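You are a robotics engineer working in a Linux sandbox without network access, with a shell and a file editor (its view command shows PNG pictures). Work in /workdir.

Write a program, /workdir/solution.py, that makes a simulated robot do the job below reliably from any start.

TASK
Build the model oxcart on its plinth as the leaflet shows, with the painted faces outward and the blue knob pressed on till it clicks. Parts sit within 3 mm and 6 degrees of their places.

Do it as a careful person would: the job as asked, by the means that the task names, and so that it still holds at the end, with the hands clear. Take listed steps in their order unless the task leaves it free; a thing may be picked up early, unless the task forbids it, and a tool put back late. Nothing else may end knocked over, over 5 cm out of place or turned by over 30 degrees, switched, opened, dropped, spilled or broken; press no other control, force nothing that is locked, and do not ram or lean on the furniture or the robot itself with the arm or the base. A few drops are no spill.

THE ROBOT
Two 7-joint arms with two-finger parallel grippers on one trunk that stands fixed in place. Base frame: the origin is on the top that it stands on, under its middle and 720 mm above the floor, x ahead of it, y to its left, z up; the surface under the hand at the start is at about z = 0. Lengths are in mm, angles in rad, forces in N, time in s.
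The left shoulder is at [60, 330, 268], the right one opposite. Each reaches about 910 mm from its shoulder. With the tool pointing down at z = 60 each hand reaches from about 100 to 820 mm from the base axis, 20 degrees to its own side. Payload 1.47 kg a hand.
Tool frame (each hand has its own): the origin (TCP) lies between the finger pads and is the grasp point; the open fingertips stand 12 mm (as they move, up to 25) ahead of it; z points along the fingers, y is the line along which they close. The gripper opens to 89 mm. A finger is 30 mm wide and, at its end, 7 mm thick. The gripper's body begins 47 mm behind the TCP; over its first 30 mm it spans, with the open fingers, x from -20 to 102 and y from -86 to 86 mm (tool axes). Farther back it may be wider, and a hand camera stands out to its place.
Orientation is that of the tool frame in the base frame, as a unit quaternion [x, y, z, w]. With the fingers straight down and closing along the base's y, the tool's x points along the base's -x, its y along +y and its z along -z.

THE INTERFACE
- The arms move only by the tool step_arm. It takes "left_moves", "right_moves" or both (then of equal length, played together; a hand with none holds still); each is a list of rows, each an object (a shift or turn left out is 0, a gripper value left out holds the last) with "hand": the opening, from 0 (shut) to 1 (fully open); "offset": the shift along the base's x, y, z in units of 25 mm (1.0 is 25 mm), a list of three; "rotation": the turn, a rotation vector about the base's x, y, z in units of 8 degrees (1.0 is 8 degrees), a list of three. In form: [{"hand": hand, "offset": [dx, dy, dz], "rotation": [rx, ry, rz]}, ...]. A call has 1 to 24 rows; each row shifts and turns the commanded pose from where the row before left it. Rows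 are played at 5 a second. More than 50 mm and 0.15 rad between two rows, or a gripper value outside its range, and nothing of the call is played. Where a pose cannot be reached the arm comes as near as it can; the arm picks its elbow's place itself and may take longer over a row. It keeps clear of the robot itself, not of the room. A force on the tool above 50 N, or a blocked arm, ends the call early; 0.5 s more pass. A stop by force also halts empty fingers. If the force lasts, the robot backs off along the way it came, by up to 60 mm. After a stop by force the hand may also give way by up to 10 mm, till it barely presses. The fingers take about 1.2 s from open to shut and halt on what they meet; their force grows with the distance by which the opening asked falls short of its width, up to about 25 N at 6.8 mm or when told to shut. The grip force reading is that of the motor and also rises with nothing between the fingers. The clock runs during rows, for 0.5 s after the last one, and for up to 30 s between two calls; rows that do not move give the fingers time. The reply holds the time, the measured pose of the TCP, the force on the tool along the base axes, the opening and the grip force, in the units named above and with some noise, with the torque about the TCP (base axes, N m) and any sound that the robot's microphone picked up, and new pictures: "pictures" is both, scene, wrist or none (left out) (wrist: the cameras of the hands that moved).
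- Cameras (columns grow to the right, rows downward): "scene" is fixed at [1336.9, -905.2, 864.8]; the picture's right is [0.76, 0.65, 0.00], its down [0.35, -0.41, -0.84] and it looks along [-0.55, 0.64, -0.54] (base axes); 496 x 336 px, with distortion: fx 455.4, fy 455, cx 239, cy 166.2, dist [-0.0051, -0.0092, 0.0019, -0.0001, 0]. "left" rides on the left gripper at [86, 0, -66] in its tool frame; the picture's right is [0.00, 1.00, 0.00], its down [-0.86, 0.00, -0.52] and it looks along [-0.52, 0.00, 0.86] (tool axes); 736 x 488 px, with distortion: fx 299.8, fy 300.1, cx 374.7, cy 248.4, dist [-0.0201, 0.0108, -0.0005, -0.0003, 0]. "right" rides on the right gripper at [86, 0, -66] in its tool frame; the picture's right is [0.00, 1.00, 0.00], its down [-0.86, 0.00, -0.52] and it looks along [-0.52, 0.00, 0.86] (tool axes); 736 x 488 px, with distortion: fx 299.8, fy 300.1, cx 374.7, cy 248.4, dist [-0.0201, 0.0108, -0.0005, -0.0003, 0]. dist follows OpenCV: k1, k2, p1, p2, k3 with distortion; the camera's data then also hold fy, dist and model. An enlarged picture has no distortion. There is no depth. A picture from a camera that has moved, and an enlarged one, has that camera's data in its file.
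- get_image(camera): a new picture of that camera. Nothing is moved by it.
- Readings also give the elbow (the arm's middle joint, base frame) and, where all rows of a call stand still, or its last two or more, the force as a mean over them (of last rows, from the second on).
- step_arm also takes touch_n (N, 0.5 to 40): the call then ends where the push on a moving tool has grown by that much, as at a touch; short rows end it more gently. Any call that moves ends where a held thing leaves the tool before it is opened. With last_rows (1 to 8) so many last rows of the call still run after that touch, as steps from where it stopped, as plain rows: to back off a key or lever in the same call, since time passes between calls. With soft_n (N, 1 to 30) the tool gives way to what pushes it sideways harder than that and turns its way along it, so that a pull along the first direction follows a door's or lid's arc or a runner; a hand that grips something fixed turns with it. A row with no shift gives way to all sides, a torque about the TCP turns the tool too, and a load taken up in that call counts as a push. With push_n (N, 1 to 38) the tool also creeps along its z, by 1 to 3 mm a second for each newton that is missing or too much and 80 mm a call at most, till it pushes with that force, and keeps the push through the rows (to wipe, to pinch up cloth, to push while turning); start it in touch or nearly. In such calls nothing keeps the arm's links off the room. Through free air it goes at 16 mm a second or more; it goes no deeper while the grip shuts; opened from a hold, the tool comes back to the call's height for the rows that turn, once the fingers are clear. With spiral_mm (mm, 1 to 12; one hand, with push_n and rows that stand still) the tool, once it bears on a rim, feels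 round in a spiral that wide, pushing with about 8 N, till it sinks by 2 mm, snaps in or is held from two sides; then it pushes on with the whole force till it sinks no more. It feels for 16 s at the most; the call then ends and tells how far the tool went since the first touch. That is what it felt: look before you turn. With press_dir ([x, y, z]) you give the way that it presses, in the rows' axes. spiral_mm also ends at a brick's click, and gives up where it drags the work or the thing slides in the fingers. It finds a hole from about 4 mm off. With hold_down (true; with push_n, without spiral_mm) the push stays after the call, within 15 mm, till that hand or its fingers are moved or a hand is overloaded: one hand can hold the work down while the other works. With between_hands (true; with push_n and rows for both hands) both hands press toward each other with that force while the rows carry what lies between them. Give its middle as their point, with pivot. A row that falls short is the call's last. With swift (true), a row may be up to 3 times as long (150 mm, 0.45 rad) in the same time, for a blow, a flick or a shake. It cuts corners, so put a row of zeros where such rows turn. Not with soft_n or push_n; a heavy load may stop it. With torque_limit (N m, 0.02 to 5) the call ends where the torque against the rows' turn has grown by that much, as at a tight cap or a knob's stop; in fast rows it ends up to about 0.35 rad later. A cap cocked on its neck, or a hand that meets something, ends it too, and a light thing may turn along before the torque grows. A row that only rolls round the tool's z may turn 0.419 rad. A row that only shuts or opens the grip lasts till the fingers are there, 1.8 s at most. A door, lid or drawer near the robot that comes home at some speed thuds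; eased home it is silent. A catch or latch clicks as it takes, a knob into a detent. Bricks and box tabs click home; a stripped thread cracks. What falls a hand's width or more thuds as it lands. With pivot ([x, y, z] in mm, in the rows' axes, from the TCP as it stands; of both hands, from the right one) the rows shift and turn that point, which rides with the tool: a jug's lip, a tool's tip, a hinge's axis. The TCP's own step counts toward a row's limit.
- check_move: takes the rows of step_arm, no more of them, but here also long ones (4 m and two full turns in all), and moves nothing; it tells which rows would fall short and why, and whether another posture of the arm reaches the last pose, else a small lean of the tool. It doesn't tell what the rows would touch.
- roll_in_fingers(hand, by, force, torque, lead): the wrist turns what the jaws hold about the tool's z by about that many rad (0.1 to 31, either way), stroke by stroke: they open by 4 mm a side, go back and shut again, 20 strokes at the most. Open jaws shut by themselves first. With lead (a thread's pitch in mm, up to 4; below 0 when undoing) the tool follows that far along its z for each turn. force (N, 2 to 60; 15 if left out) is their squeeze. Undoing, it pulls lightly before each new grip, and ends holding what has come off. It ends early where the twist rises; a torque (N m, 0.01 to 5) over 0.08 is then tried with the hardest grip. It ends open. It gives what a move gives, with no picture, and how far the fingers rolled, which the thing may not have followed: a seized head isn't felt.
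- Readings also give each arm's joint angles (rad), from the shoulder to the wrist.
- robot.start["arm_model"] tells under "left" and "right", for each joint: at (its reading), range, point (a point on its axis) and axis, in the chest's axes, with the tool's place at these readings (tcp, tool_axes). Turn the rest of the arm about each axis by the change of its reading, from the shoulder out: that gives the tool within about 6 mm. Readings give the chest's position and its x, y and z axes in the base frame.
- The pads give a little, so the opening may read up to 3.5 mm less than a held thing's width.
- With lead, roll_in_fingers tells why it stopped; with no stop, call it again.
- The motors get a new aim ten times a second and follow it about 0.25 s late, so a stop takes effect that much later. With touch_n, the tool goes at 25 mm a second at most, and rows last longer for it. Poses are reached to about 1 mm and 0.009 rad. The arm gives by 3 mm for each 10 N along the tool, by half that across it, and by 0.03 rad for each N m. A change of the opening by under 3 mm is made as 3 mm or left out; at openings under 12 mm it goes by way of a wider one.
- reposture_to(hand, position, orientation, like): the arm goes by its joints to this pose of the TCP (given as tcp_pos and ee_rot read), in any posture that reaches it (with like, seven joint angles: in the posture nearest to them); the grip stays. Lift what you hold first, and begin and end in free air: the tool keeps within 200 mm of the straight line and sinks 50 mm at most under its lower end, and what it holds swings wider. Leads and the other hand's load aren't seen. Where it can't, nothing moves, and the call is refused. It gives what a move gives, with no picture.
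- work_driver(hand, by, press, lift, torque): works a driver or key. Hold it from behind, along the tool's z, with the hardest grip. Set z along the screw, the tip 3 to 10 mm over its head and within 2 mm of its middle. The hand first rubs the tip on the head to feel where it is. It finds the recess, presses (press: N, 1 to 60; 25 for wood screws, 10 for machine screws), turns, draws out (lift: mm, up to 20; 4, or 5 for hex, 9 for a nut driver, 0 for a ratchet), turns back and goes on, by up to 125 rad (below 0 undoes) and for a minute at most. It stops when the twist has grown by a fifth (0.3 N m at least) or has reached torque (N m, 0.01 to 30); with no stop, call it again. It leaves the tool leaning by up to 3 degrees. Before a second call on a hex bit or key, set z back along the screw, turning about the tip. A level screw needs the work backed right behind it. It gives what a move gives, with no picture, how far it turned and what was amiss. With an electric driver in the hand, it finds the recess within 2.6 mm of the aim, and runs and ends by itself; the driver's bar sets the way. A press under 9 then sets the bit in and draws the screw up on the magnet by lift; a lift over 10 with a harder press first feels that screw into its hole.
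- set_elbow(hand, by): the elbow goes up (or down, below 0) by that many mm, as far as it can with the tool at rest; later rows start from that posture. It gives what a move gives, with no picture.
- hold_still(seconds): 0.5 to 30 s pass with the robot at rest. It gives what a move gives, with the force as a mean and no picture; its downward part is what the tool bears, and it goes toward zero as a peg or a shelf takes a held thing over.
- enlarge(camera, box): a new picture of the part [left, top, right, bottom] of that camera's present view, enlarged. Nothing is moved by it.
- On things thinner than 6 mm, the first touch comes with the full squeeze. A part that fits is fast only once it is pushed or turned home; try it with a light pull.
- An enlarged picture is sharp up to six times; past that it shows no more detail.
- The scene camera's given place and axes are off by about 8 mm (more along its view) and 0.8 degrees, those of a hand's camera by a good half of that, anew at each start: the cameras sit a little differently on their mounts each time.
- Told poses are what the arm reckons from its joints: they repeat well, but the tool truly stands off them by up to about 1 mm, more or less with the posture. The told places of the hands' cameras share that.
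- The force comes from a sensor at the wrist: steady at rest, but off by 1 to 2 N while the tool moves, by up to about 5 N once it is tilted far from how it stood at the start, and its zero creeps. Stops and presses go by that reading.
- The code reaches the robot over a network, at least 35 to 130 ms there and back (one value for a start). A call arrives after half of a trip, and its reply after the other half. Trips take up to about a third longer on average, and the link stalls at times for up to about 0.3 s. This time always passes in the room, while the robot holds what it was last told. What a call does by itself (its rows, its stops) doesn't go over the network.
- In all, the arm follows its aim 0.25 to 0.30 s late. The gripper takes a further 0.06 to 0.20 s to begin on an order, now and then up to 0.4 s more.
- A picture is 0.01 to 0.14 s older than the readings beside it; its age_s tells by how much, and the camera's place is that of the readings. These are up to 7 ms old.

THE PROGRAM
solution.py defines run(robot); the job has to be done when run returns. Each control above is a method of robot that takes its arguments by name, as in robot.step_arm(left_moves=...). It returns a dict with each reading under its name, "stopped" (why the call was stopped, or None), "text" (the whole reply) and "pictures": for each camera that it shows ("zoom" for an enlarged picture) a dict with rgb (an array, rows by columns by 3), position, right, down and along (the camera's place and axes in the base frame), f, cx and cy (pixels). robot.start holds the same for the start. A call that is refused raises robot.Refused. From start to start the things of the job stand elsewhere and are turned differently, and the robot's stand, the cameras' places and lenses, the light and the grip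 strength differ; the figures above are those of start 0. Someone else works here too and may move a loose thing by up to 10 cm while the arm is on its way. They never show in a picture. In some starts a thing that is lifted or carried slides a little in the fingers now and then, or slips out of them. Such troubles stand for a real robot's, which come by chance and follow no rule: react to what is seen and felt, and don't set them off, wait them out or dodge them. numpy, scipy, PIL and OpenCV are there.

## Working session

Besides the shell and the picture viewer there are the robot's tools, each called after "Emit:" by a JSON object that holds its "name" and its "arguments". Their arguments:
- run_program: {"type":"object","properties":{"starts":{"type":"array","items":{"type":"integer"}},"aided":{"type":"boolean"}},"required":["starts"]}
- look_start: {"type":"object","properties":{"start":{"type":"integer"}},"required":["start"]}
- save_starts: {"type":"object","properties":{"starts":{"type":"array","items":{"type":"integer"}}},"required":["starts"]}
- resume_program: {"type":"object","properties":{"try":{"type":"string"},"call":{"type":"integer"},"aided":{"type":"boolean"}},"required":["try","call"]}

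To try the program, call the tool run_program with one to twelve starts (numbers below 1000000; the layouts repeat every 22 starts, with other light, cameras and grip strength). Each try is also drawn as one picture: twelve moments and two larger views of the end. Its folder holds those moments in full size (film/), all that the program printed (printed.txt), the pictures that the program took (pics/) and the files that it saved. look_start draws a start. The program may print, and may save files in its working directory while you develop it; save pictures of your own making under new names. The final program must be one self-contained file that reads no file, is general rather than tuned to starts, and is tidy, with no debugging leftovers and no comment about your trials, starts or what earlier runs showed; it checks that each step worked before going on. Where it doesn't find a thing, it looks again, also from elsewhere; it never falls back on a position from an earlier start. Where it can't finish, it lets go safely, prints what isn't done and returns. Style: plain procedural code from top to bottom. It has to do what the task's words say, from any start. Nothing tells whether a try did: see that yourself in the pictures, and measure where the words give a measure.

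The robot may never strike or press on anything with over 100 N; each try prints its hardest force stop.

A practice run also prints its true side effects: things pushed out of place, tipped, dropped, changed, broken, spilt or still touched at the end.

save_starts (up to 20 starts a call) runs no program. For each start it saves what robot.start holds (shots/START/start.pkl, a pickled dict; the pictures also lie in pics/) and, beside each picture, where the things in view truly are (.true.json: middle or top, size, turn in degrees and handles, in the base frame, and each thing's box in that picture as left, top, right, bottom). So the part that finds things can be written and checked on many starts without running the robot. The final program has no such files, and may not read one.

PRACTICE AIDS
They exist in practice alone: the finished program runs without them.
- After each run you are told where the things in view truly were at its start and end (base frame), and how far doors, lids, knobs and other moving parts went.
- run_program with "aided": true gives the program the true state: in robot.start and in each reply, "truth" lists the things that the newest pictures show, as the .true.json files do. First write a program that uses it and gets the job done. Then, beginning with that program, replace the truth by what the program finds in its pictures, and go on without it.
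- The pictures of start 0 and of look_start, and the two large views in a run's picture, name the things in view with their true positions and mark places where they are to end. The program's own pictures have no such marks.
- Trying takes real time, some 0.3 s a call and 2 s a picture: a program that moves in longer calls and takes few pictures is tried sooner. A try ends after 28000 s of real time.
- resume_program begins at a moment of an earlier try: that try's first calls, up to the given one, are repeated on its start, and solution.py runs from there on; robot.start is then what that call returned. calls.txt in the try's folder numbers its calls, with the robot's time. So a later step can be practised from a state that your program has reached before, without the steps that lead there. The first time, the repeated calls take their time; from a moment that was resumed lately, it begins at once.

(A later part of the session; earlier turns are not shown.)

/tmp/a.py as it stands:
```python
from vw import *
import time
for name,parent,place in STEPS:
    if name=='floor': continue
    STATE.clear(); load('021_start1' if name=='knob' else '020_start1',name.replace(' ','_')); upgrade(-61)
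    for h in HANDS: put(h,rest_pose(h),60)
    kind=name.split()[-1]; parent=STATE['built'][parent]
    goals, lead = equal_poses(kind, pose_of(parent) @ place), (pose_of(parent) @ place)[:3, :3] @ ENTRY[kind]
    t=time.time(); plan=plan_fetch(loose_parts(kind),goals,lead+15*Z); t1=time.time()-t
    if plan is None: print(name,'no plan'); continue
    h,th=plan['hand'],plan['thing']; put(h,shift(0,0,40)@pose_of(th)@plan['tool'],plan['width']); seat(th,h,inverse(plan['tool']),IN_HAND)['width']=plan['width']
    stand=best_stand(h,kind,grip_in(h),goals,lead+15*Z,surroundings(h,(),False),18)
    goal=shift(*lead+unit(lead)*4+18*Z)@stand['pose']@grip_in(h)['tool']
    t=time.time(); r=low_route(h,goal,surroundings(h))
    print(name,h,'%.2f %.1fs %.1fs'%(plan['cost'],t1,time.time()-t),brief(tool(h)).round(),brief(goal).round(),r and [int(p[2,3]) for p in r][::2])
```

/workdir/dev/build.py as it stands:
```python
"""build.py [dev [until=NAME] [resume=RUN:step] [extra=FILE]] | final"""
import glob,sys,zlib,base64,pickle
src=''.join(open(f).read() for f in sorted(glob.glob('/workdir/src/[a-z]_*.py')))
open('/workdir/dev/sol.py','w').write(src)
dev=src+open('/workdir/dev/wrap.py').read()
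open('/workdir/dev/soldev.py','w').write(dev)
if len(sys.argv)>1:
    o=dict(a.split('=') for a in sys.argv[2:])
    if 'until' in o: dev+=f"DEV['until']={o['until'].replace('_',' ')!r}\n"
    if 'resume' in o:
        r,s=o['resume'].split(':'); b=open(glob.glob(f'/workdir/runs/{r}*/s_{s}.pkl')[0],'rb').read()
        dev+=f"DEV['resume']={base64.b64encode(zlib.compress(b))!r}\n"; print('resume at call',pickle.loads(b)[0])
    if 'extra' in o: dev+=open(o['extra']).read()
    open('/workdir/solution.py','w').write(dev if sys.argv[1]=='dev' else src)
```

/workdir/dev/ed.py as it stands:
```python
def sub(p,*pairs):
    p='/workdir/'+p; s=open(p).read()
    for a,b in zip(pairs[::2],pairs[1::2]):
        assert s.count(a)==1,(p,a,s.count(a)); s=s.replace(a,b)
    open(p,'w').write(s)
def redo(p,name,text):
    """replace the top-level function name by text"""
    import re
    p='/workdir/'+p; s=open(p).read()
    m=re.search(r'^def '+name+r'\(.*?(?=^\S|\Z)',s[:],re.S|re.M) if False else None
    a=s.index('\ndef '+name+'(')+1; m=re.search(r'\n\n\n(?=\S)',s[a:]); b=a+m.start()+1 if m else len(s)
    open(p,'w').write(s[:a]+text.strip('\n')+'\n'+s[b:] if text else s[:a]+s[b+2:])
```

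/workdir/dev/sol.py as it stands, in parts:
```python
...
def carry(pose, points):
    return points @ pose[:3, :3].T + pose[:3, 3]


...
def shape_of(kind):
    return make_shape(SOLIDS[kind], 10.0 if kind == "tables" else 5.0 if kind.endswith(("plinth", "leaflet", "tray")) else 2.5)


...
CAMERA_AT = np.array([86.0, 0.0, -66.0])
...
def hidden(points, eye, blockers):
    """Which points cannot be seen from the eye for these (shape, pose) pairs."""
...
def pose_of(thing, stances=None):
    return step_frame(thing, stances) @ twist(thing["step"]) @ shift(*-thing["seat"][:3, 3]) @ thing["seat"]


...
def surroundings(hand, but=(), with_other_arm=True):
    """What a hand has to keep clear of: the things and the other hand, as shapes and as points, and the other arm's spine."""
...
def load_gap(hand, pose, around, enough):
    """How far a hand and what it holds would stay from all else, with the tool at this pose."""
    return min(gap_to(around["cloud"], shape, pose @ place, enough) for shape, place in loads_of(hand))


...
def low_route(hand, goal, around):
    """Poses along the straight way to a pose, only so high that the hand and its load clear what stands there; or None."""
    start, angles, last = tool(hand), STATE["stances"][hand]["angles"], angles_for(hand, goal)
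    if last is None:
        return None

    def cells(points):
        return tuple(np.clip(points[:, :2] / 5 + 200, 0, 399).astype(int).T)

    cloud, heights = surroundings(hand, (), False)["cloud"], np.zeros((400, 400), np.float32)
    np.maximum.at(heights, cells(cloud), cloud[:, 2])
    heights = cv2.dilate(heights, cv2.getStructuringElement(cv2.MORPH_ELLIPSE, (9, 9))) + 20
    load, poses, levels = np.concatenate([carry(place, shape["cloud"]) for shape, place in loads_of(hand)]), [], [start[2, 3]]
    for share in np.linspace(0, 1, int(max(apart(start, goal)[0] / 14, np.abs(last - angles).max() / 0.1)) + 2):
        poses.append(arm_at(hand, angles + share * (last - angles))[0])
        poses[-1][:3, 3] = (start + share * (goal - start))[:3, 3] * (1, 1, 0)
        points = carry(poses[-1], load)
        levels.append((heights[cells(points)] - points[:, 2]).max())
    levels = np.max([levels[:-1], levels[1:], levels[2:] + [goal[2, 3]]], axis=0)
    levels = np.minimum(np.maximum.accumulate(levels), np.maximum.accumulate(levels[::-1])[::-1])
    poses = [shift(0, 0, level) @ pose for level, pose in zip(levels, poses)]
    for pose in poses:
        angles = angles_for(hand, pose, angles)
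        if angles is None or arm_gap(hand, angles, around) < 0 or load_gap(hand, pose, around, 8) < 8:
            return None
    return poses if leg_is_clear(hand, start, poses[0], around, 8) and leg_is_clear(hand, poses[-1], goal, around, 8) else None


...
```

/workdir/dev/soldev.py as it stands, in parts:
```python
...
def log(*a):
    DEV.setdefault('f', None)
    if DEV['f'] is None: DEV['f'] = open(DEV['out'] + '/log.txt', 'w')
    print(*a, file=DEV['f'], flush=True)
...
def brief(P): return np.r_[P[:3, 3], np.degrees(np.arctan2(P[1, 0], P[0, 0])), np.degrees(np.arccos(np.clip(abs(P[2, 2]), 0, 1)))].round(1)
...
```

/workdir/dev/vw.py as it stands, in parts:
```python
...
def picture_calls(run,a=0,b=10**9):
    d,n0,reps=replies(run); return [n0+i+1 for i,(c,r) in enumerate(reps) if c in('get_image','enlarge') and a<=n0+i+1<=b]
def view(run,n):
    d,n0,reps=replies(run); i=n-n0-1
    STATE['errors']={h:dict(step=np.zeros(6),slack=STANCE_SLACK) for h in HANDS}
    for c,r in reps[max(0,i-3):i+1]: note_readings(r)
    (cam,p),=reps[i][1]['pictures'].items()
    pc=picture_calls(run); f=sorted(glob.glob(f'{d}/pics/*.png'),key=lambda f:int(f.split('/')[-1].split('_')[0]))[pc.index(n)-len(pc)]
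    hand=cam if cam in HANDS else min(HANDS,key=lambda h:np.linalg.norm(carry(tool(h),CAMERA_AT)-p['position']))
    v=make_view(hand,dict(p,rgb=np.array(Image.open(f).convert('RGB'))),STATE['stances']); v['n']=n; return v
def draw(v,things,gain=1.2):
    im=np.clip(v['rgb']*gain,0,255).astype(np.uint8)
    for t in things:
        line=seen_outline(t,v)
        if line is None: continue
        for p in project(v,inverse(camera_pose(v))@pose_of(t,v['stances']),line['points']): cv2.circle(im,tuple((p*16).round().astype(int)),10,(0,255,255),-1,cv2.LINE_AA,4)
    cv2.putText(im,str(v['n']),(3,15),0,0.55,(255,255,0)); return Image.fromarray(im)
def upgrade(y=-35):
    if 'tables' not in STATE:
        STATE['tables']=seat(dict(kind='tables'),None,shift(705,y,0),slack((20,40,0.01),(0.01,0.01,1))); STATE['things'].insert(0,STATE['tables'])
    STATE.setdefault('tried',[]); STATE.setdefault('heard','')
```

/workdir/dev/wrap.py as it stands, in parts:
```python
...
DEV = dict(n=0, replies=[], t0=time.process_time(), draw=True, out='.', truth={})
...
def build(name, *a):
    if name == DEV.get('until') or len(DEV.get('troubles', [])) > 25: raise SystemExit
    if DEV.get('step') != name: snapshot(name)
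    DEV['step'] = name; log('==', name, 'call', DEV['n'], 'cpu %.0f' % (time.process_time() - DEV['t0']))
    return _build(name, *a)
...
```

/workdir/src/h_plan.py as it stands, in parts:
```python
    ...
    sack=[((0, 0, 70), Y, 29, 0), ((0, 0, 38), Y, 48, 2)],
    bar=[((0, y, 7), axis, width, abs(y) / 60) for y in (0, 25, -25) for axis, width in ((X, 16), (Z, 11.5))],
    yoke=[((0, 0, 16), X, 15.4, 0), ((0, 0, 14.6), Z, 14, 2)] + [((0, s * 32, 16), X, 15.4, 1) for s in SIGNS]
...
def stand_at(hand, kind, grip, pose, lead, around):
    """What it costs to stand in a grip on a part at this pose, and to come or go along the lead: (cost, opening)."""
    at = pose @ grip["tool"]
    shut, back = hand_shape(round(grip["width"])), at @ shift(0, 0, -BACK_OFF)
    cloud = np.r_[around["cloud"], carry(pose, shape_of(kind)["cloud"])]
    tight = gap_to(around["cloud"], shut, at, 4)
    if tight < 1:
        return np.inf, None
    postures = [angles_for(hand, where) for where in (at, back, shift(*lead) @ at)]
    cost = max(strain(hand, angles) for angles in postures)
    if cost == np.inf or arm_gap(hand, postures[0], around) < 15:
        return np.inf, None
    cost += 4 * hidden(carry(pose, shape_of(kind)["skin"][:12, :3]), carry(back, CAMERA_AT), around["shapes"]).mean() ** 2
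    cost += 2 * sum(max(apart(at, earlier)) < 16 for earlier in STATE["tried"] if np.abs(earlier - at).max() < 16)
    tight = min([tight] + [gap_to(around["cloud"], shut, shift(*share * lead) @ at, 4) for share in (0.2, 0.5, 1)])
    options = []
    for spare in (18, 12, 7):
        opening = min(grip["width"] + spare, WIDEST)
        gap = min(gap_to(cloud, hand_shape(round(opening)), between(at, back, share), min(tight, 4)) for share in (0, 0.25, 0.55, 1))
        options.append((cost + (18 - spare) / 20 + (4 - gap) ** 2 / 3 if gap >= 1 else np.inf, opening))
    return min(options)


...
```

```bash
cd /workdir; cat > /tmp/e.py <<'E'
from ed import *
sub('src/h_plan.py','''    cost += 4 * hidden(carry(pose, shape_of(kind)["skin"][:12, :3]), carry(back, CAMERA_AT), around["shapes"]).mean() ** 2
''','''    cost += 3 * (hidden(carry(pose, shape_of(kind)["skin"][:12, :3]), carry(back, CAMERA_AT), around["shapes"]).mean() > 0.7)
''','''bar=[((0, y, 7), axis, width, abs(y) / 60) for y in (0, 25, -25) for axis, width in ((X, 16), (Z, 11.5))],''',
'''bar=[((0, y, z), axis, width, abs(y) / 60) for y in (0, 25, -25) for z, axis, width in ((8.2, X, 16), (5.75, Z, 11.5))],''')
E
dev/py /tmp/e.py; python dev/build.py; dev/py /tmp/a.py | cut -c1-130; cat >> /tmp/a.py <<'E'
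print(pose_of(th).round(1))
E
```

```text
chassis right 0.00 2.3s 0.1s [ 430. -351.   81.   -4.    0.] [482. -78. 121.   2.   0.] [82, 129, 157, 158, 159, 158, 121, 121, 12
left wheel right 0.09 0.4s 0.2s [ 493. -440.  160.   -4.    0.] [ 436.   36.  147. -178.    0.] [159, 159, 159, 159, 245, 250, 250
right wheel right 0.19 0.3s 0.1s [ 505. -270.  160.   -3.    0.] [ 430. -194.  144. -178.   15.] [160, 160, 160, 160, 160, 160, 16
left pin right 2.25 15.5s 0.1s [ 659. -217.   97.   54.   15.] [437.  20. 150.  92.  15.] [96, 96, 96, 96, 96, 130, 150, 150, 154,
right pin right 2.13 10.0s 0.1s [653. -25.  89.  85.  15.] [ 443. -178.  150.   92.   15.] [118, 156, 174, 174, 174, 174, 174, 183
left side left 1.21 7.8s 0.1s [440. 236. 124.   0.   0.] [ 439.  -35.  188. -179.    0.] [124, 124, 124, 124, 124, 124, 184, 210, 
right side left 1.43 3.3s 0.1s [440. 285. 124.   0.   0.] [ 441. -123.  188. -178.    0.] [124, 124, 124, 124, 124, 124, 162, 211,
front gate left 0.32 0.6s 0.1s [505. 333. 109.   0.   0.] [501. -78. 233.  92.   0.] [108, 108, 108, 108, 108, 108, 108, 108, 108,
rear gate left 0.33 0.1s 0.2s [404. 333. 108.   0.   0.] [379. -81. 233.  92.   0.] [109, 109, 109, 109, 109, 109, 109, 109, 109, 
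front sack left 0.32 1.1s 0.2s [451. 399. 122.  42.   1.] [ 469.  -78.  254. -178.    0.] [121, 121, 121, 121, 121, 121, 121, 121,
rear sack left 0.85 2.8s 0.2s [260. 364. 121.   8.  15.] [415. -78. 253.  47.  15.] [121, 121, 121, 121, 121, 130, 130, 131, 131, 
front bar left 3.32 6.2s 0.2s [316. 233.  69. -98.   2.] [502. -46. 213.  92.   0.] [77, 77, 77, 77, 78, 78, 78, 78, 78, 79, 105, 
rear bar left 3.79 2.7s 0.2s [657. 440.  68. -69.   2.] [378. -49. 213. -88.   0.] [68, 68, 68, 68, 80, 80, 80, 80, 80, 80, 80, 80
yoke left 1.56 2.4s 0.2s [650. 152.  80. -93.   1.] [617. -42. 154.  92.   0.] [79, 79, 79, 79, 79, 79, 79, 79, 79, 79, 79, 79, 13
knob right 3.90 7.1s 0.1s [664. -67.  71. -30.  14.] [ 616.  -72.  161. -103.   15.] None
```

```bash
cd /workdir; sed -i 's/^for name,parent,place in STEPS:/for name,parent,place in STEPS[-1:]:/' /tmp/a.py; cat >> /tmp/a.py <<'E'
import sol
ar=surroundings(h); _l=sol.load_gap; _a=sol.angles_for; _g=sol.arm_gap
def lg(*a):
    r=_l(*a); print('gap',brief(a[1]),round(r,1)) if r<8 else 0; return r
def af(*a):
    r=_a(*a); print('IK',brief(a[1]),a[2:] ) if r is None else 0; return r
sol.load_gap=lg; sol.angles_for=af
low_route(h,goal,ar)
E
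dev/py /tmp/a.py | tail -12
```

```text
knob right 3.90 9.2s 0.1s [664. -67.  71. -30.  14.] [ 616.  -72.  161. -103.   15.] None
[[ -1.   -0.3  -0.  666.3]
 [  0.3  -1.   -0.  -67.3]
 [ -0.   -0.    1.   39.5]
 [  0.    0.    0.    1. ]]
gap [664.4 -66.8  93.1 -30.1  14.5] 6.8
gap [664.4 -66.8 104.3 -30.1  14.5] 7.4
```

```bash
cd /workdir; cat > /tmp/e.py <<'E'
from ed import *
sub('src/f_arm.py','load_gap(hand, pose, around, 8) < 8:','load_gap(hand, pose, around, 3) < 3:')
sub('dev/wrap.py',"len(DEV.get('troubles', [])) > 25","len(DEV.get('troubles', [])) > 16")
E
dev/py /tmp/e.py; python dev/build.py dev; python -m pyflakes dev/sol.py 2>/dev/null | head
```

```text
(no output)
```

Emit:
{"name": "run_program", "arguments": {"starts": [2,3,5,6,7,9,10,13,14,19]}}

```text
start 2: the program ran to its end; ended at 605 s after 322 calls; force stops 0; side effects: cart wheel1 is still touched; picture: runs/022_start2/film.png
truly, at the start (base frame, mm): dark plinth middle [482.0, -70.0, 37.0], turned 90.0 degrees; red chassis middle [479.0, -351.0, 40.0], turned 87.0 degrees; painted wheel middle [496.0, -437.0, 63.0], turned 177.0 degrees; brass linchpin middle [534.0, -498.0, 21.0], turned 126.0 degrees; painted wheel middle [506.0, -267.0, 63.0], turned -3.0 degrees; brass linchpin middle [641.0, -414.0, 29.0], turned -101.0 degrees; cart floor middle [426.0, 125.0, 21.0], turned 87.0 degrees; painted cart side middle [434.0, 233.0, 50.0], turned -93.0 degrees; painted cart side middle [436.0, 277.0, 50.0], turned 87.0 degrees; painted end gate middle [404.0, 330.0, 37.0], turned 177.0 degrees; painted end gate middle [504.0, 325.0, 37.0], turned 177.0 degrees; little coffee sack middle [625.0, 75.0, 45.0], turned -93.0 degrees; little coffee sack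 middle [599.0, 432.0, 37.0], turned 118.0 degrees; yellow tie bar middle [541.0, 145.0, 14.0], turned 87.0 degrees; yellow tie bar middle [648.0, 187.0, 14.0], turned 79.0 degrees; green yoke middle [323.0, 420.0, 12.0], turned 16.0 degrees
truly, at the end (base frame, mm): dark plinth middle [481.0, -68.0, 37.0], turned 90.0 degrees; red chassis middle [382.0, 120.0, 52.0], turned 53.0 degrees; painted wheel middle [332.0, 490.0, 242.0], turned -91.0 degrees; brass linchpin middle [534.0, -498.0, 21.0], turned 126.0 degrees; painted wheel middle [506.0, -267.0, 63.0], turned -3.0 degrees; brass linchpin middle [641.0, -414.0, 29.0], turned -101.0 degrees; cart floor middle [427.0, 130.0, 21.0], turned 85.0 degrees; painted cart side middle [435.0, 240.0, 50.0], turned -93.0 degrees; painted cart side middle [436.0, 277.0, 50.0], turned 87.0 degrees; painted end gate middle [404.0, 330.0, 37.0], turned 177.0 degrees; painted end gate middle [504.0, 325.0, 37.0], turned 177.0 degrees; little coffee sack middle [625.0, 75.0, 45.0], turned -93.0 degrees; little coffee sack middle [599.0, 432.0, 37.0], turned 118.0 degrees; yellow tie bar middle [541.0, 145.0, 14.0], turned 87.0 degrees; yellow tie bar middle [648.0, 187.0, 14.0], turned 79.0 degrees; green yoke middle [432.0, 403.0, 8.0], turned 38.0 degrees
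Stopped: the left hand was stopped in row 2 (left hand): the force on the tool changed by as much as was asked; the commanded pose now lies on the row's line, as far along as the tool got. Not done: left wheel, right wheel, left pin, right pin, floor, left side, right side, front gate, rear gate, front sack, rear sack, front bar, rear bar, yoke, knob, the knob's click
built 1 calls 322 cpu 126 127:left wheel does not sit in its place 141:put wheel 141:e is no free spot for the wheel 208:put wheel 208:e is no free spot for the wheel

start 3: the program ran to its end; ended at 1281 s after 760 calls; force stops 0; side effects: cart wheel2 is still touched; picture: runs/022_start3/film.png
truly, at the start (base frame, mm): dark plinth middle [512.0, -65.0, 37.0], turned -90.0 degrees; red chassis middle [465.0, -330.0, 40.0], turned 91.0 degrees; painted wheel middle [488.0, -415.0, 63.0], turned -179.0 degrees; brass linchpin middle [632.0, -518.0, 21.0], turned -53.0 degrees; painted wheel middle [486.0, -244.0, 63.0], turned 1.0 degrees; brass linchpin middle [576.0, -463.0, 29.0], turned -163.0 degrees; cart floor middle [428.0, 123.0, 21.0], turned 89.0 degrees; painted cart side middle [433.0, 231.0, 50.0], turned -91.0 degrees; painted cart side middle [434.0, 275.0, 50.0], turned 89.0 degrees; painted end gate middle [400.0, 327.0, 37.0], turned 179.0 degrees; painted end gate middle [500.0, 325.0, 37.0], turned 179.0 degrees; little coffee sack middle [644.0, 234.0, 45.0], turned 177.0 degrees; little coffee sack middle [666.0, 382.0, 37.0], turned -29.0 degrees; yellow tie bar middle [542.0, 146.0, 14.0], turned 89.0 degrees; yellow tie bar middle [584.0, 145.0, 14.0], turned 89.0 degrees; green yoke middle [497.0, 432.0, 12.0], turned -11.0 degrees
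truly, at the end (base frame, mm): dark plinth middle [514.0, -111.0, 37.0], turned -87.0 degrees; red chassis middle [509.0, -93.0, 60.0], turned 76.0 degrees; painted wheel middle [613.0, -45.0, 70.0], turned -14.0 degrees; brass linchpin middle [632.0, -518.0, 21.0], turned -53.0 degrees; painted wheel middle [327.0, 503.0, 259.0], turned 90.0 degrees; brass linchpin middle [578.0, -466.0, 15.0], turned -145.0 degrees; cart floor middle [413.0, 66.0, 21.0], turned 90.0 degrees; painted cart side middle [416.0, 166.0, 51.0], turned -90.0 degrees; painted cart side middle [416.0, 208.0, 51.0], turned 90.0 degrees; painted end gate middle [381.0, 266.0, 37.0], turned -180.0 degrees; painted end gate middle [518.0, 266.0, 36.0], turned -180.0 degrees; little coffee sack middle [627.0, 183.0, 45.0], turned 179.0 degrees; little coffee sack middle [666.0, 382.0, 37.0], turned -29.0 degrees; yellow tie bar middle [527.0, 91.0, 14.0], turned 90.0 degrees; yellow tie bar middle [569.0, 92.0, 14.0], turned 90.0 degrees; green yoke middle [497.0, 432.0, 12.0], turned -11.0 degrees
Stopped: the plinth is not where it was. Not done: left wheel, right wheel, left pin, right pin, floor, left side, right side, front gate, rear gate, front sack, rear sack, front bar, rear bar, yoke, knob, the knob's click
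built 1 calls 760 cpu 197 167:right wheel does not sit in its plac 232:put wheel 232:e is no free spot for the wheel 287:put wheel 287:e is no free spot for the wheel

start 5: the program ran to its end; ended at 995 s after 436 calls; force stops 0; side effects: none; picture: runs/022_start5/film.png
truly, at the start (base frame, mm): dark plinth middle [469.0, -59.0, 37.0], turned 92.0 degrees; red chassis middle [485.0, -345.0, 40.0], turned 90.0 degrees; painted wheel middle [508.0, -431.0, 63.0], turned 180.0 degrees; brass linchpin middle [592.0, -498.0, 21.0], turned -155.0 degrees; painted wheel middle [508.0, -260.0, 63.0], turned 0.0 degrees; brass linchpin middle [401.0, -189.0, 21.0], turned -135.0 degrees; cart floor middle [437.0, 130.0, 21.0], turned 90.0 degrees; painted cart side middle [440.0, 238.0, 50.0], turned -90.0 degrees; painted cart side middle [440.0, 282.0, 50.0], turned 90.0 degrees; painted end gate middle [405.0, 333.0, 37.0], turned 180.0 degrees; painted end gate middle [505.0, 333.0, 37.0], turned 180.0 degrees; little coffee sack middle [556.0, 430.0, 37.0], turned -81.0 degrees; little coffee sack middle [632.0, 350.0, 45.0], turned 7.0 degrees; yellow tie bar middle [551.0, 155.0, 14.0], turned 90.0 degrees; yellow tie bar middle [593.0, 155.0, 14.0], turned 90.0 degrees; green yoke middle [659.0, -44.0, 12.0], turned -76.0 degrees
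truly, at the end (base frame, mm): dark plinth middle [469.0, -76.0, 37.0], turned 96.0 degrees; red chassis middle [507.0, -72.0, 85.0], turned 96.0 degrees; painted wheel middle [412.0, -8.0, 71.0], turned -175.0 degrees; brass linchpin middle [592.0, -498.0, 21.0], turned -155.0 degrees; painted wheel middle [425.0, -146.0, 71.0], turned 6.0 degrees; brass linchpin middle [438.0, -357.0, 29.0], turned -165.0 degrees; cart floor middle [438.0, 139.0, 21.0], turned 88.0 degrees; painted cart side middle [440.0, 238.0, 50.0], turned -90.0 degrees; painted cart side middle [440.0, 282.0, 50.0], turned 90.0 degrees; painted end gate middle [405.0, 333.0, 37.0], turned 180.0 degrees; painted end gate middle [505.0, 333.0, 37.0], turned 180.0 degrees; little coffee sack middle [556.0, 430.0, 37.0], turned -81.0 degrees; little coffee sack middle [632.0, 350.0, 45.0], turned 7.0 degrees; yellow tie bar middle [551.0, 155.0, 14.0], turned 90.0 degrees; yellow tie bar middle [593.0, 155.0, 14.0], turned 90.0 degrees; green yoke middle [659.0, -44.0, 12.0], turned -76.0 degrees
built 3 calls 436 cpu 447 143:right hand does not reach its place 177:wheel slipped out of the fingers 216:put wheel 216:e is no free spot for the wheel 257:put pin

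start 6: the program ran to its end; ended at 515 s after 269 calls; force stops 0; side effects: cart bar1 is still touched; picture: runs/022_start6/film.png
truly, at the start (base frame, mm): dark plinth middle [461.0, -70.0, 37.0], turned 92.0 degrees; red chassis middle [486.0, -344.0, 40.0], turned 90.0 degrees; painted wheel middle [509.0, -430.0, 63.0], turned -180.0 degrees; brass linchpin middle [687.0, -317.0, 21.0], turned 50.0 degrees; painted wheel middle [508.0, -259.0, 63.0], turned 0.0 degrees; brass linchpin middle [691.0, -122.0, 21.0], turned -95.0 degrees; cart floor middle [437.0, 130.0, 21.0], turned 90.0 degrees; painted cart side middle [440.0, 238.0, 50.0], turned -90.0 degrees; painted cart side middle [440.0, 282.0, 50.0], turned 90.0 degrees; painted end gate middle [405.0, 333.0, 37.0], turned 180.0 degrees; painted end gate middle [505.0, 333.0, 37.0], turned 180.0 degrees; little coffee sack middle [558.0, 264.0, 45.0], turned 92.0 degrees; little coffee sack middle [505.0, 422.0, 37.0], turned 52.0 degrees; yellow tie bar middle [551.0, 155.0, 14.0], turned 90.0 degrees; yellow tie bar middle [694.0, 307.0, 6.0], turned -94.0 degrees; green yoke middle [675.0, 65.0, 12.0], turned 76.0 degrees
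truly, at the end (base frame, mm): dark plinth middle [461.0, -70.0, 37.0], turned 92.0 degrees; red chassis middle [500.0, -70.0, 85.0], turned 91.0 degrees; painted wheel middle [410.0, -6.0, 71.0], turned 1.0 degrees; brass linchpin middle [414.0, -158.0, 81.0], turned 24.0 degrees; painted wheel middle [413.0, -139.0, 71.0], turned -178.0 degrees; cart floor middle [437.0, 130.0, 21.0], turned 90.0 degrees; painted cart side middle [440.0, 238.0, 50.0], turned -90.0 degrees; painted cart side middle [440.0, 282.0, 50.0], turned 90.0 degrees; painted end gate middle [405.0, 333.0, 37.0], turned 180.0 degrees; painted end gate middle [505.0, 333.0, 37.0], turned 180.0 degrees; little coffee sack middle [558.0, 264.0, 45.0], turned 92.0 degrees; little coffee sack middle [505.0, 422.0, 37.0], turned 52.0 degrees; yellow tie bar middle [330.0, 479.0, 278.0], turned 90.0 degrees; yellow tie bar middle [694.0, 307.0, 6.0], turned -94.0 degrees; green yoke middle [675.0, 65.0, 12.0], turned 76.0 degrees; blue knob middle [529.0, -536.0, 11.0], turned -94.0 degrees
Stopped: there is no free spot for the bar. Not done: floor, left side, right side, front gate, rear gate, front sack, rear sack, front bar, rear bar, yoke, knob, the knob's click
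built 5 calls 269 cpu 148 255:put bar 255:e is no free spot for the bar 256:put bar 256:e is no free spot for the bar 257:put bar

start 7: the program ran to its end; ended at 1238 s after 492 calls; force stops 0; side effects: none; picture: runs/022_start7/film.png
truly, at the start (base frame, mm): dark plinth middle [476.0, -12.0, 37.0], turned 84.0 degrees; red chassis middle [490.0, -303.0, 40.0], turned 85.0 degrees; painted wheel middle [504.0, -390.0, 63.0], turned 175.0 degrees; brass linchpin middle [493.0, -150.0, 9.0], turned 169.0 degrees; painted wheel middle [519.0, -220.0, 63.0], turned -5.0 degrees; brass linchpin middle [694.0, -25.0, 21.0], turned -52.0 degrees; cart floor middle [437.0, 180.0, 21.0], turned 90.0 degrees; painted cart side middle [440.0, 288.0, 50.0], turned -90.0 degrees; painted cart side middle [440.0, 332.0, 50.0], turned 90.0 degrees; painted end gate middle [405.0, 383.0, 37.0], turned 180.0 degrees; painted end gate middle [505.0, 383.0, 37.0], turned 180.0 degrees; little coffee sack middle [319.0, 389.0, 37.0], turned -168.0 degrees; little coffee sack middle [685.0, 345.0, 37.0], turned -162.0 degrees; yellow tie bar middle [536.0, 450.0, 6.0], turned -18.0 degrees; yellow tie bar middle [375.0, 462.0, 6.0], turned -166.0 degrees; green yoke middle [640.0, 243.0, 20.0], turned 8.0 degrees
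truly, at the end (base frame, mm): dark plinth middle [476.0, -12.0, 37.0], turned 84.0 degrees; red chassis middle [514.0, -15.0, 85.0], turned 85.0 degrees; painted wheel middle [433.0, 59.0, 71.0], turned -5.0 degrees; brass linchpin middle [436.0, -287.0, 14.0], turned 45.0 degrees; painted wheel middle [420.0, -72.0, 71.0], turned 174.0 degrees; brass linchpin middle [434.0, 80.0, 80.0], turned -69.0 degrees; cart floor middle [437.0, 180.0, 21.0], turned 90.0 degrees; painted cart side middle [440.0, 288.0, 50.0], turned -90.0 degrees; painted cart side middle [440.0, 332.0, 50.0], turned 90.0 degrees; painted end gate middle [405.0, 383.0, 37.0], turned 180.0 degrees; painted end gate middle [505.0, 383.0, 37.0], turned 180.0 degrees; little coffee sack middle [319.0, 389.0, 37.0], turned -168.0 degrees; little coffee sack middle [685.0, 345.0, 37.0], turned -162.0 degrees; yellow tie bar middle [536.0, 450.0, 6.0], turned -18.0 degrees; yellow tie bar middle [375.0, 462.0, 6.0], turned -166.0 degrees; green yoke middle [640.0, 243.0, 20.0], turned 8.0 degrees
Stopped: the pin cannot be gripped as it seems to lie. Not done: right pin, floor, left side, right side, front gate, rear gate, front sack, rear sack, front bar, rear bar, yoke, knob, the knob's click
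built 4 calls 492 cpu 598 216:pin cannot be gripped as it seems to 249:pin cannot be gripped as it seems to 284:pin cannot be gripped as it seems to 319:pin cannot be gripped as it seems to 367:put pin

start 9: the program ran to its end; ended at 530 s after 221 calls; force stops 0; side effects: none; picture: runs/022_start9/film.png
truly, at the start (base frame, mm): dark plinth middle [470.0, -89.0, 37.0], turned 90.0 degrees; red chassis middle [485.0, -345.0, 40.0], turned 90.0 degrees; painted wheel middle [508.0, -431.0, 63.0], turned 180.0 degrees; brass linchpin middle [490.0, -518.0, 21.0], turned 104.0 degrees; painted wheel middle [508.0, -260.0, 63.0], turned 0.0 degrees; brass linchpin middle [685.0, -211.0, 21.0], turned -34.0 degrees; cart floor middle [422.0, 124.0, 21.0], turned 88.0 degrees; painted cart side middle [429.0, 232.0, 50.0], turned -92.0 degrees; painted cart side middle [430.0, 276.0, 50.0], turned 88.0 degrees; painted end gate middle [397.0, 328.0, 37.0], turned 178.0 degrees; painted end gate middle [497.0, 325.0, 37.0], turned 178.0 degrees; little coffee sack middle [356.0, 410.0, 37.0], turned 32.0 degrees; little coffee sack middle [626.0, 399.0, 23.0], turned 2.0 degrees; yellow tie bar middle [626.0, 266.0, 14.0], turned 6.0 degrees; yellow tie bar middle [579.0, 144.0, 14.0], turned 88.0 degrees; green yoke middle [685.0, 167.0, 8.0], turned 105.0 degrees
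truly, at the end (base frame, mm): dark plinth middle [469.0, -89.0, 37.0], turned 90.0 degrees; red chassis middle [508.0, -89.0, 85.0], turned 90.0 degrees; painted wheel middle [420.0, -22.0, 71.0], turned 0.0 degrees; brass linchpin middle [419.0, -2.0, 80.0], turned -46.0 degrees; painted wheel middle [419.0, -156.0, 72.0], turned 149.0 degrees; brass linchpin middle [685.0, -211.0, 21.0], turned -34.0 degrees; cart floor middle [422.0, 124.0, 21.0], turned 88.0 degrees; painted cart side middle [429.0, 232.0, 50.0], turned -92.0 degrees; painted cart side middle [430.0, 276.0, 50.0], turned 88.0 degrees; painted end gate middle [397.0, 328.0, 37.0], turned 178.0 degrees; painted end gate middle [497.0, 325.0, 37.0], turned 178.0 degrees; little coffee sack middle [356.0, 410.0, 37.0], turned 32.0 degrees; little coffee sack middle [626.0, 399.0, 23.0], turned 2.0 degrees; yellow tie bar middle [626.0, 266.0, 14.0], turned 6.0 degrees; yellow tie bar middle [579.0, 144.0, 14.0], turned 88.0 degrees; green yoke middle [685.0, 167.0, 8.0], turned 105.0 degrees
Stopped: there is no clear way for the left hand. Not done: right pin, floor, left side, right side, front gate, rear gate, front sack, rear sack, front bar, rear bar, yoke, knob, the knob's click
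built 4 calls 221 cpu 215

start 10: the program ran to its end; ended at 549 s after 271 calls; force stops 0; side effects: cart bar1 is still touched; picture: runs/022_start10/film.png
truly, at the start (base frame, mm): dark plinth middle [477.0, -85.0, 37.0], turned 91.0 degrees; red chassis middle [489.0, -353.0, 40.0], turned 87.0 degrees; painted wheel middle [506.0, -440.0, 63.0], turned 177.0 degrees; brass linchpin middle [651.0, -90.0, 21.0], turned -96.0 degrees; painted wheel middle [516.0, -269.0, 63.0], turned -3.0 degrees; brass linchpin middle [679.0, -171.0, 21.0], turned 109.0 degrees; cart floor middle [437.0, 130.0, 21.0], turned 90.0 degrees; painted cart side middle [440.0, 238.0, 50.0], turned -90.0 degrees; painted cart side middle [440.0, 282.0, 50.0], turned 90.0 degrees; painted end gate middle [405.0, 333.0, 37.0], turned -180.0 degrees; painted end gate middle [505.0, 333.0, 37.0], turned -180.0 degrees; little coffee sack middle [455.0, 433.0, 37.0], turned -57.0 degrees; little coffee sack middle [651.0, 155.0, 45.0], turned -14.0 degrees; yellow tie bar middle [551.0, 155.0, 14.0], turned 90.0 degrees; yellow tie bar middle [646.0, 61.0, 6.0], turned -178.0 degrees; green yoke middle [588.0, 437.0, 12.0], turned 171.0 degrees
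truly, at the end (base frame, mm): dark plinth middle [477.0, -85.0, 37.0], turned 91.0 degrees; red chassis middle [515.0, -85.0, 85.0], turned 91.0 degrees; painted wheel middle [426.0, -18.0, 71.0], turned 1.0 degrees; painted wheel middle [428.0, -153.0, 71.0], turned -179.0 degrees; brass linchpin middle [428.0, -172.0, 80.0], turned 67.0 degrees; cart floor middle [437.0, 130.0, 21.0], turned 90.0 degrees; painted cart side middle [440.0, 238.0, 50.0], turned -90.0 degrees; painted cart side middle [440.0, 282.0, 50.0], turned 90.0 degrees; painted end gate middle [405.0, 333.0, 37.0], turned -180.0 degrees; painted end gate middle [505.0, 333.0, 37.0], turned -180.0 degrees; little coffee sack middle [455.0, 433.0, 37.0], turned -57.0 degrees; little coffee sack middle [651.0, 155.0, 45.0], turned -14.0 degrees; yellow tie bar middle [330.0, 479.0, 277.0], turned -90.0 degrees; yellow tie bar middle [646.0, 61.0, 6.0], turned -178.0 degrees; green yoke middle [588.0, 437.0, 12.0], turned 171.0 degrees; blue knob middle [697.0, -392.0, 11.0], turned 91.0 degrees
Stopped: there is no free spot for the bar. Not done: floor, left side, right side, front gate, rear gate, front sack, rear sack, front bar, rear bar, yoke, knob, the knob's click
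built 5 calls 271 cpu 156 256:put bar 256:e is no free spot for the bar 257:put bar 257:e is no free spot for the bar 258:put bar

start 13: the program ran to its end; ended at 1276 s after 671 calls; force stops 0; side effects: none; picture: runs/022_start13/film.png
truly, at the start (base frame, mm): dark plinth middle [468.0, -18.0, 37.0], turned -89.0 degrees; red chassis middle [476.0, -312.0, 40.0], turned 84.0 degrees; painted wheel middle [490.0, -399.0, 63.0], turned 174.0 degrees; brass linchpin middle [613.0, -324.0, 29.0], turned -31.0 degrees; painted wheel middle [507.0, -229.0, 63.0], turned -6.0 degrees; brass linchpin middle [668.0, -128.0, 21.0], turned -9.0 degrees; cart floor middle [443.0, 178.0, 21.0], turned 90.0 degrees; painted cart side middle [447.0, 285.0, 50.0], turned -90.0 degrees; painted cart side middle [447.0, 330.0, 50.0], turned 90.0 degrees; painted end gate middle [413.0, 381.0, 37.0], turned 180.0 degrees; painted end gate middle [513.0, 380.0, 37.0], turned 180.0 degrees; little coffee sack middle [564.0, 481.0, 37.0], turned 61.0 degrees; little coffee sack middle [639.0, 234.0, 45.0], turned -89.0 degrees; yellow tie bar middle [580.0, 178.0, 14.0], turned 97.0 degrees; yellow tie bar middle [461.0, 469.0, 6.0], turned 53.0 degrees; green yoke middle [668.0, 13.0, 12.0], turned 109.0 degrees
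truly, at the end (base frame, mm): dark plinth middle [468.0, -18.0, 37.0], turned -89.0 degrees; red chassis middle [430.0, -18.0, 85.0], turned -89.0 degrees; painted wheel middle [517.0, 50.0, 71.0], turned 1.0 degrees; painted wheel middle [520.0, -84.0, 71.0], turned -179.0 degrees; brass linchpin middle [516.0, 70.0, 80.0], turned 136.0 degrees; cart floor middle [519.0, -16.0, 88.0], turned 91.0 degrees; painted cart side middle [518.0, 26.0, 123.0], turned 91.0 degrees; painted cart side middle [520.0, -59.0, 123.0], turned -89.0 degrees; painted end gate middle [458.0, -19.0, 122.0], turned 91.0 degrees; painted end gate middle [582.0, -17.0, 122.0], turned 91.0 degrees; little coffee sack middle [546.0, -17.0, 130.0], turned -7.0 degrees; little coffee sack middle [492.0, -18.0, 130.0], turned -135.0 degrees; yellow tie bar middle [457.0, -17.0, 157.0], turned 91.0 degrees; yellow tie bar middle [581.0, -16.0, 157.0], turned -89.0 degrees; green yoke middle [668.0, 13.0, 12.0], turned 109.0 degrees; blue knob middle [397.0, -149.0, 9.0], turned 172.0 degrees
Stopped: there is no clear way for the left hand. Not done: yoke, knob, the knob's click
built 14 calls 671 cpu 291 654:yoke did not come between the finger

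start 14: the program ran to its end; ended at 1090 s after 623 calls; force stops 0; side effects: cart wheel2 is still touched; picture: runs/022_start14/film.png
truly, at the start (base frame, mm): dark plinth middle [479.0, -61.0, 37.0], turned 85.0 degrees; red chassis middle [493.0, -337.0, 40.0], turned 91.0 degrees; painted wheel middle [517.0, -422.0, 63.0], turned -179.0 degrees; brass linchpin middle [456.0, -509.0, 21.0], turned -2.0 degrees; painted wheel middle [514.0, -251.0, 63.0], turned 1.0 degrees; brass linchpin middle [509.0, -211.0, 29.0], turned -90.0 degrees; cart floor middle [437.0, 130.0, 21.0], turned 90.0 degrees; painted cart side middle [440.0, 238.0, 50.0], turned -90.0 degrees; painted cart side middle [440.0, 282.0, 50.0], turned 90.0 degrees; painted end gate middle [405.0, 333.0, 37.0], turned 180.0 degrees; painted end gate middle [505.0, 333.0, 37.0], turned -180.0 degrees; little coffee sack middle [572.0, 184.0, 45.0], turned 64.0 degrees; little coffee sack middle [248.0, 330.0, 37.0], turned -111.0 degrees; yellow tie bar middle [558.0, 408.0, 6.0], turned 27.0 degrees; yellow tie bar middle [641.0, 333.0, 14.0], turned -176.0 degrees; green yoke middle [670.0, 189.0, 19.0], turned 59.0 degrees
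truly, at the end (base frame, mm): dark plinth middle [459.0, -91.0, 37.0], turned 88.0 degrees; red chassis middle [498.0, 356.0, 50.0], turned -166.0 degrees; painted wheel middle [458.0, -344.0, 62.0], turned 44.0 degrees; brass linchpin middle [456.0, -509.0, 21.0], turned -2.0 degrees; painted wheel middle [335.0, 464.0, 225.0], turned -66.0 degrees; brass linchpin middle [510.0, -213.0, 29.0], turned -90.0 degrees; cart floor middle [420.0, 154.0, 21.0], turned 175.0 degrees; painted cart side middle [416.0, 240.0, 30.0], turned -88.0 degrees; painted cart side middle [424.0, 280.0, 50.0], turned 94.0 degrees; painted end gate middle [386.0, 329.0, 36.0], turned -176.0 degrees; painted end gate middle [486.0, 332.0, 36.0], turned -176.0 degrees; little coffee sack middle [603.0, 119.0, 45.0], turned 149.0 degrees; little coffee sack middle [248.0, 330.0, 37.0], turned -111.0 degrees; yellow tie bar middle [556.0, 414.0, 6.0], turned 19.0 degrees; yellow tie bar middle [622.0, 343.0, 14.0], turned -172.0 degrees; green yoke middle [668.0, 200.0, 18.0], turned 55.0 degrees
Stopped: there is no room for the left hand. Not done: left wheel, right wheel, left pin, right pin, floor, left side, right side, front gate, rear gate, front sack, rear sack, front bar, rear bar, yoke, knob, the knob's click
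built 1 calls 623 cpu 197 127:plinth is not where it was 210:put wheel 221:wheel does not go into its place 274:left wheel does not sit in its place 286:put wheel

start 19: the program ran to its end; ended at 891 s after 403 calls; force stops 0; side effects: cart pin1 is still touched; picture: runs/022_start19/film.png
truly, at the start (base frame, mm): dark plinth middle [477.0, -12.0, 37.0], turned 94.0 degrees; red chassis middle [480.0, -306.0, 40.0], turned 92.0 degrees; painted wheel middle [506.0, -390.0, 63.0], turned -178.0 degrees; brass linchpin middle [597.0, -148.0, 9.0], turned -18.0 degrees; painted wheel middle [499.0, -219.0, 63.0], turned 2.0 degrees; brass linchpin middle [675.0, 32.0, 21.0], turned -157.0 degrees; cart floor middle [437.0, 180.0, 21.0], turned 90.0 degrees; painted cart side middle [440.0, 288.0, 50.0], turned -90.0 degrees; painted cart side middle [440.0, 332.0, 50.0], turned 90.0 degrees; painted end gate middle [405.0, 383.0, 37.0], turned 180.0 degrees; painted end gate middle [505.0, 383.0, 37.0], turned 180.0 degrees; little coffee sack middle [493.0, 473.0, 37.0], turned -106.0 degrees; little coffee sack middle [587.0, 488.0, 37.0], turned -159.0 degrees; yellow tie bar middle [552.0, 166.0, 14.0], turned 81.0 degrees; yellow tie bar middle [644.0, 222.0, 14.0], turned 77.0 degrees; green yoke middle [697.0, 179.0, 12.0], turned -87.0 degrees
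truly, at the end (base frame, mm): dark plinth middle [477.0, -12.0, 37.0], turned 94.0 degrees; red chassis middle [515.0, -7.0, 85.0], turned 95.0 degrees; painted wheel middle [421.0, 53.0, 71.0], turned 4.0 degrees; brass linchpin middle [606.0, -291.0, 54.0], turned 135.0 degrees; painted wheel middle [432.0, -81.0, 71.0], turned -175.0 degrees; brass linchpin middle [419.0, 72.0, 81.0], turned -129.0 degrees; cart floor middle [437.0, 180.0, 21.0], turned 90.0 degrees; painted cart side middle [440.0, 288.0, 50.0], turned -90.0 degrees; painted cart side middle [440.0, 332.0, 50.0], turned 90.0 degrees; painted end gate middle [405.0, 383.0, 37.0], turned 180.0 degrees; painted end gate middle [505.0, 383.0, 37.0], turned 180.0 degrees; little coffee sack middle [493.0, 473.0, 37.0], turned -106.0 degrees; little coffee sack middle [587.0, 488.0, 37.0], turned -159.0 degrees; yellow tie bar middle [552.0, 166.0, 14.0], turned 81.0 degrees; yellow tie bar middle [644.0, 222.0, 14.0], turned 77.0 degrees; green yoke middle [697.0, 179.0, 12.0], turned -87.0 degrees
built 4 calls 403 cpu 367 221:pin is not where it was 254:pin cannot be gripped as it seems to 285:pin cannot be gripped as it seems to 316:pin cannot be gripped as it seems to 360:put pin
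```

```bash
cd /workdir; cat > dev/lg <<'E'
#!/bin/bash
# lg RUN from to [width]: log lines between two calls, without holds
awk -v a=$2 -v b=$3 '/^   [0-9]+ /{n=$1} n>=a&&n<=b' /workdir/runs/$1*/log.txt | grep -v -E '^   [0-9]+ hold' | sed -E 's/ +/ /g; s/\[ /[/g; s/touch_n=/t/; s/\. /./g' | cut -c1-${4:-170}
E
sed -i 's/; s\/\\. \/.\/g//' dev/lg; chmod +x dev/lg; dev/lg 022_start2 88 141
```

```text
 89 repo l[330.480.299.7 -90.2 0.1] w88.9 F[-0.3 0.1 0.1] 
 90 step1 r[474.2 -71.6 171.7 -0.6 0.] w60.0 F[ 0.1 0.1 -0.1] 
 91 repo r[ 495.6 -437.174.6 -3.6 0.7] w60.0 F[ 0.1 0.3 -0.2] 
 fit [93] wheel_tray[-0.-0.1 -0.1 0.1 0.3 -0.][ 0.95 0.86 298.] wheel[ 0.2 0.6 -0.7 0.9 -0.3 0.4][ 0.97 0.64 211.]
 94 step1 r[ 495.2 -438.6 175.6 -3.6 0.7] w30.0 F[ 0.0.2 -0.2] 
 96 step3 t12 r[ 495.7 -437.4 149.2 -3.0.1] w30.0 F[-0.1 0.2 0.3] 
 97 step10 t6 r[ 495.7 -437.6 119.2 -3.0.1] w30.0 F[ 0.-0.2 0.4] 
 98 step1 r[ 495.6 -437.6 118.9 -3.0.4] w11.0 F[-0.2 -0.1 0.2] 
 100 step7 t12 r[ 495.7 -437.4 159.2 -3.0.4] w10.6 F[ 0.3 0.2 -0.7] 
 101 step24 r[ 464.7 -201.9 237.85.8 0.4] w10.6 F[ 0.4 0.1 -0.7] 
 102 step20 r[432.2 46.1 210.3 179.8 0.4] w10.6 F[ 0.1 -0.1 -1.1] 
 103 step6 t12 r[432.6 45.3 145.6 179.5 0.4] w10.6 F[ 0.0.-0.4] 
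 104 repo l[565.7 110.2 267.4 30.35.1] w88.9 F[-0.1 0.2 0.3] 
 fit [106, 108] plinth[ 0.4 -0.-0.-0.1 0.1 -0.1][ 0.93 0.69 200.] wheel[-1.4 0.1.-0.3 0.0.4][ 0.8 0.57 374.]
 109 step3 t12 r[433.2 45.9 126.6 179.1 0.4] w10.6 F[ 0.3 0.3 -0.9] 
 fit [111, 113] plinth[-0.1 -0.1 0.0.0.-0.1][ 0.91 0.65 176.] wheel[-0.1 -0.1 -0.-0.-0.-0.][ 0.83 0.56 373.]
 114 step1 t12 r[433.8 45.1 126.2 179.1 0.5] w10.6 F[-0.1 0.1 -1.1] 
 before [ 0.8 49.3 1.8 -0.1 -0.1 0.2]
 115 step24 t4 r[433.30.9 127.1 179.3 0.5] w10.6 F[0.4 0.1 0.3] TOUCH
 117 step24 t4 r[433.5 -4.1 127.3 179.3 0.5] w10.6 F[ 0.0.6 -0.3] 
 after [ 0.4 0.2 0.4 -0.1 0.2 -0.1] left 0.3
 119 step1 r[433.5 -4.127.2 179.3 0.5] w29.6 F[-0.1 0.3 -0.4] 
 121 step6 t12 r[433.2 -4.3 182.179.3 0.5] w29.6 F[0.3 0.3 0.1] 
 122 step1 r[433.2 -4.3 181.8 179.3 0.5] w59.7 F[0.3 0.3 0.1] 
 fit [125, 127] plinth[-0.2 -0.8 -0.0.1 0.1 0.4][ 0.94 0.63 258.] wheel[-0.3 1.-0.5 -0.7 0.-0.4][ 0.89 0.65 415.]
 TROUBLE 127 the left wheel does not sit in its place
 confirm left wheel [-0.48 2.32 -0.85 -0.58 0.24 -0.64] [0.0.0.0.0.0.] [ 0.89 0.65 415.]
== left wheel call 128 cpu 98
 take wheel left [431.5 -2.6 71.2 -0.6 0.6] tool [431.9 -2.1 128.1 -0.6 0.6] cost 0.13 open 29.4 cpu 98
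 129 repo r[ 331.2 -479.6 300.5 90.0.2] w59.7 F[0.1 0.3 0.] 
 130 step1 l[565.9 109.9 267.4 30.35.] w60.0 F[0.1 0.1 0.3] 
 132 repo l[432.1 -1.1 183.3 -0.3 0.5] w60.0 F[ 0.-0.1 0.3] 
 fit [134] wheel[-0.1 0.5 -1.4 0.3 -0.-0.][ 0.98 0.63 221.]
 135 step1 l[432.3 -1.1 183.2 -0.8 0.6] w28.9 F[ 0.-0.2 0.2] 
 137 step3 t12 l[431.9 -1.7 156.5 -0.9 0.6] w28.9 F[-0.3 0.1 0.] 
 138 step10 t6 l[432.1 -1.4 126.9 -0.8 0.6] w28.9 F[ 0.-0.1 0.1] 
 139 step1 l[432.1 -1.3 126.9 -0.8 0.6] w10.6 F[-0.1 -0.0.3] 
 141 step7 t12 l[431.6 -1.5 166.9 -0.8 0.5] w10.6 F[ 0.1 -0.1 -1.1] 
 put_down wheel
 TROUBLE 141 there is no free spot for the wheel
```

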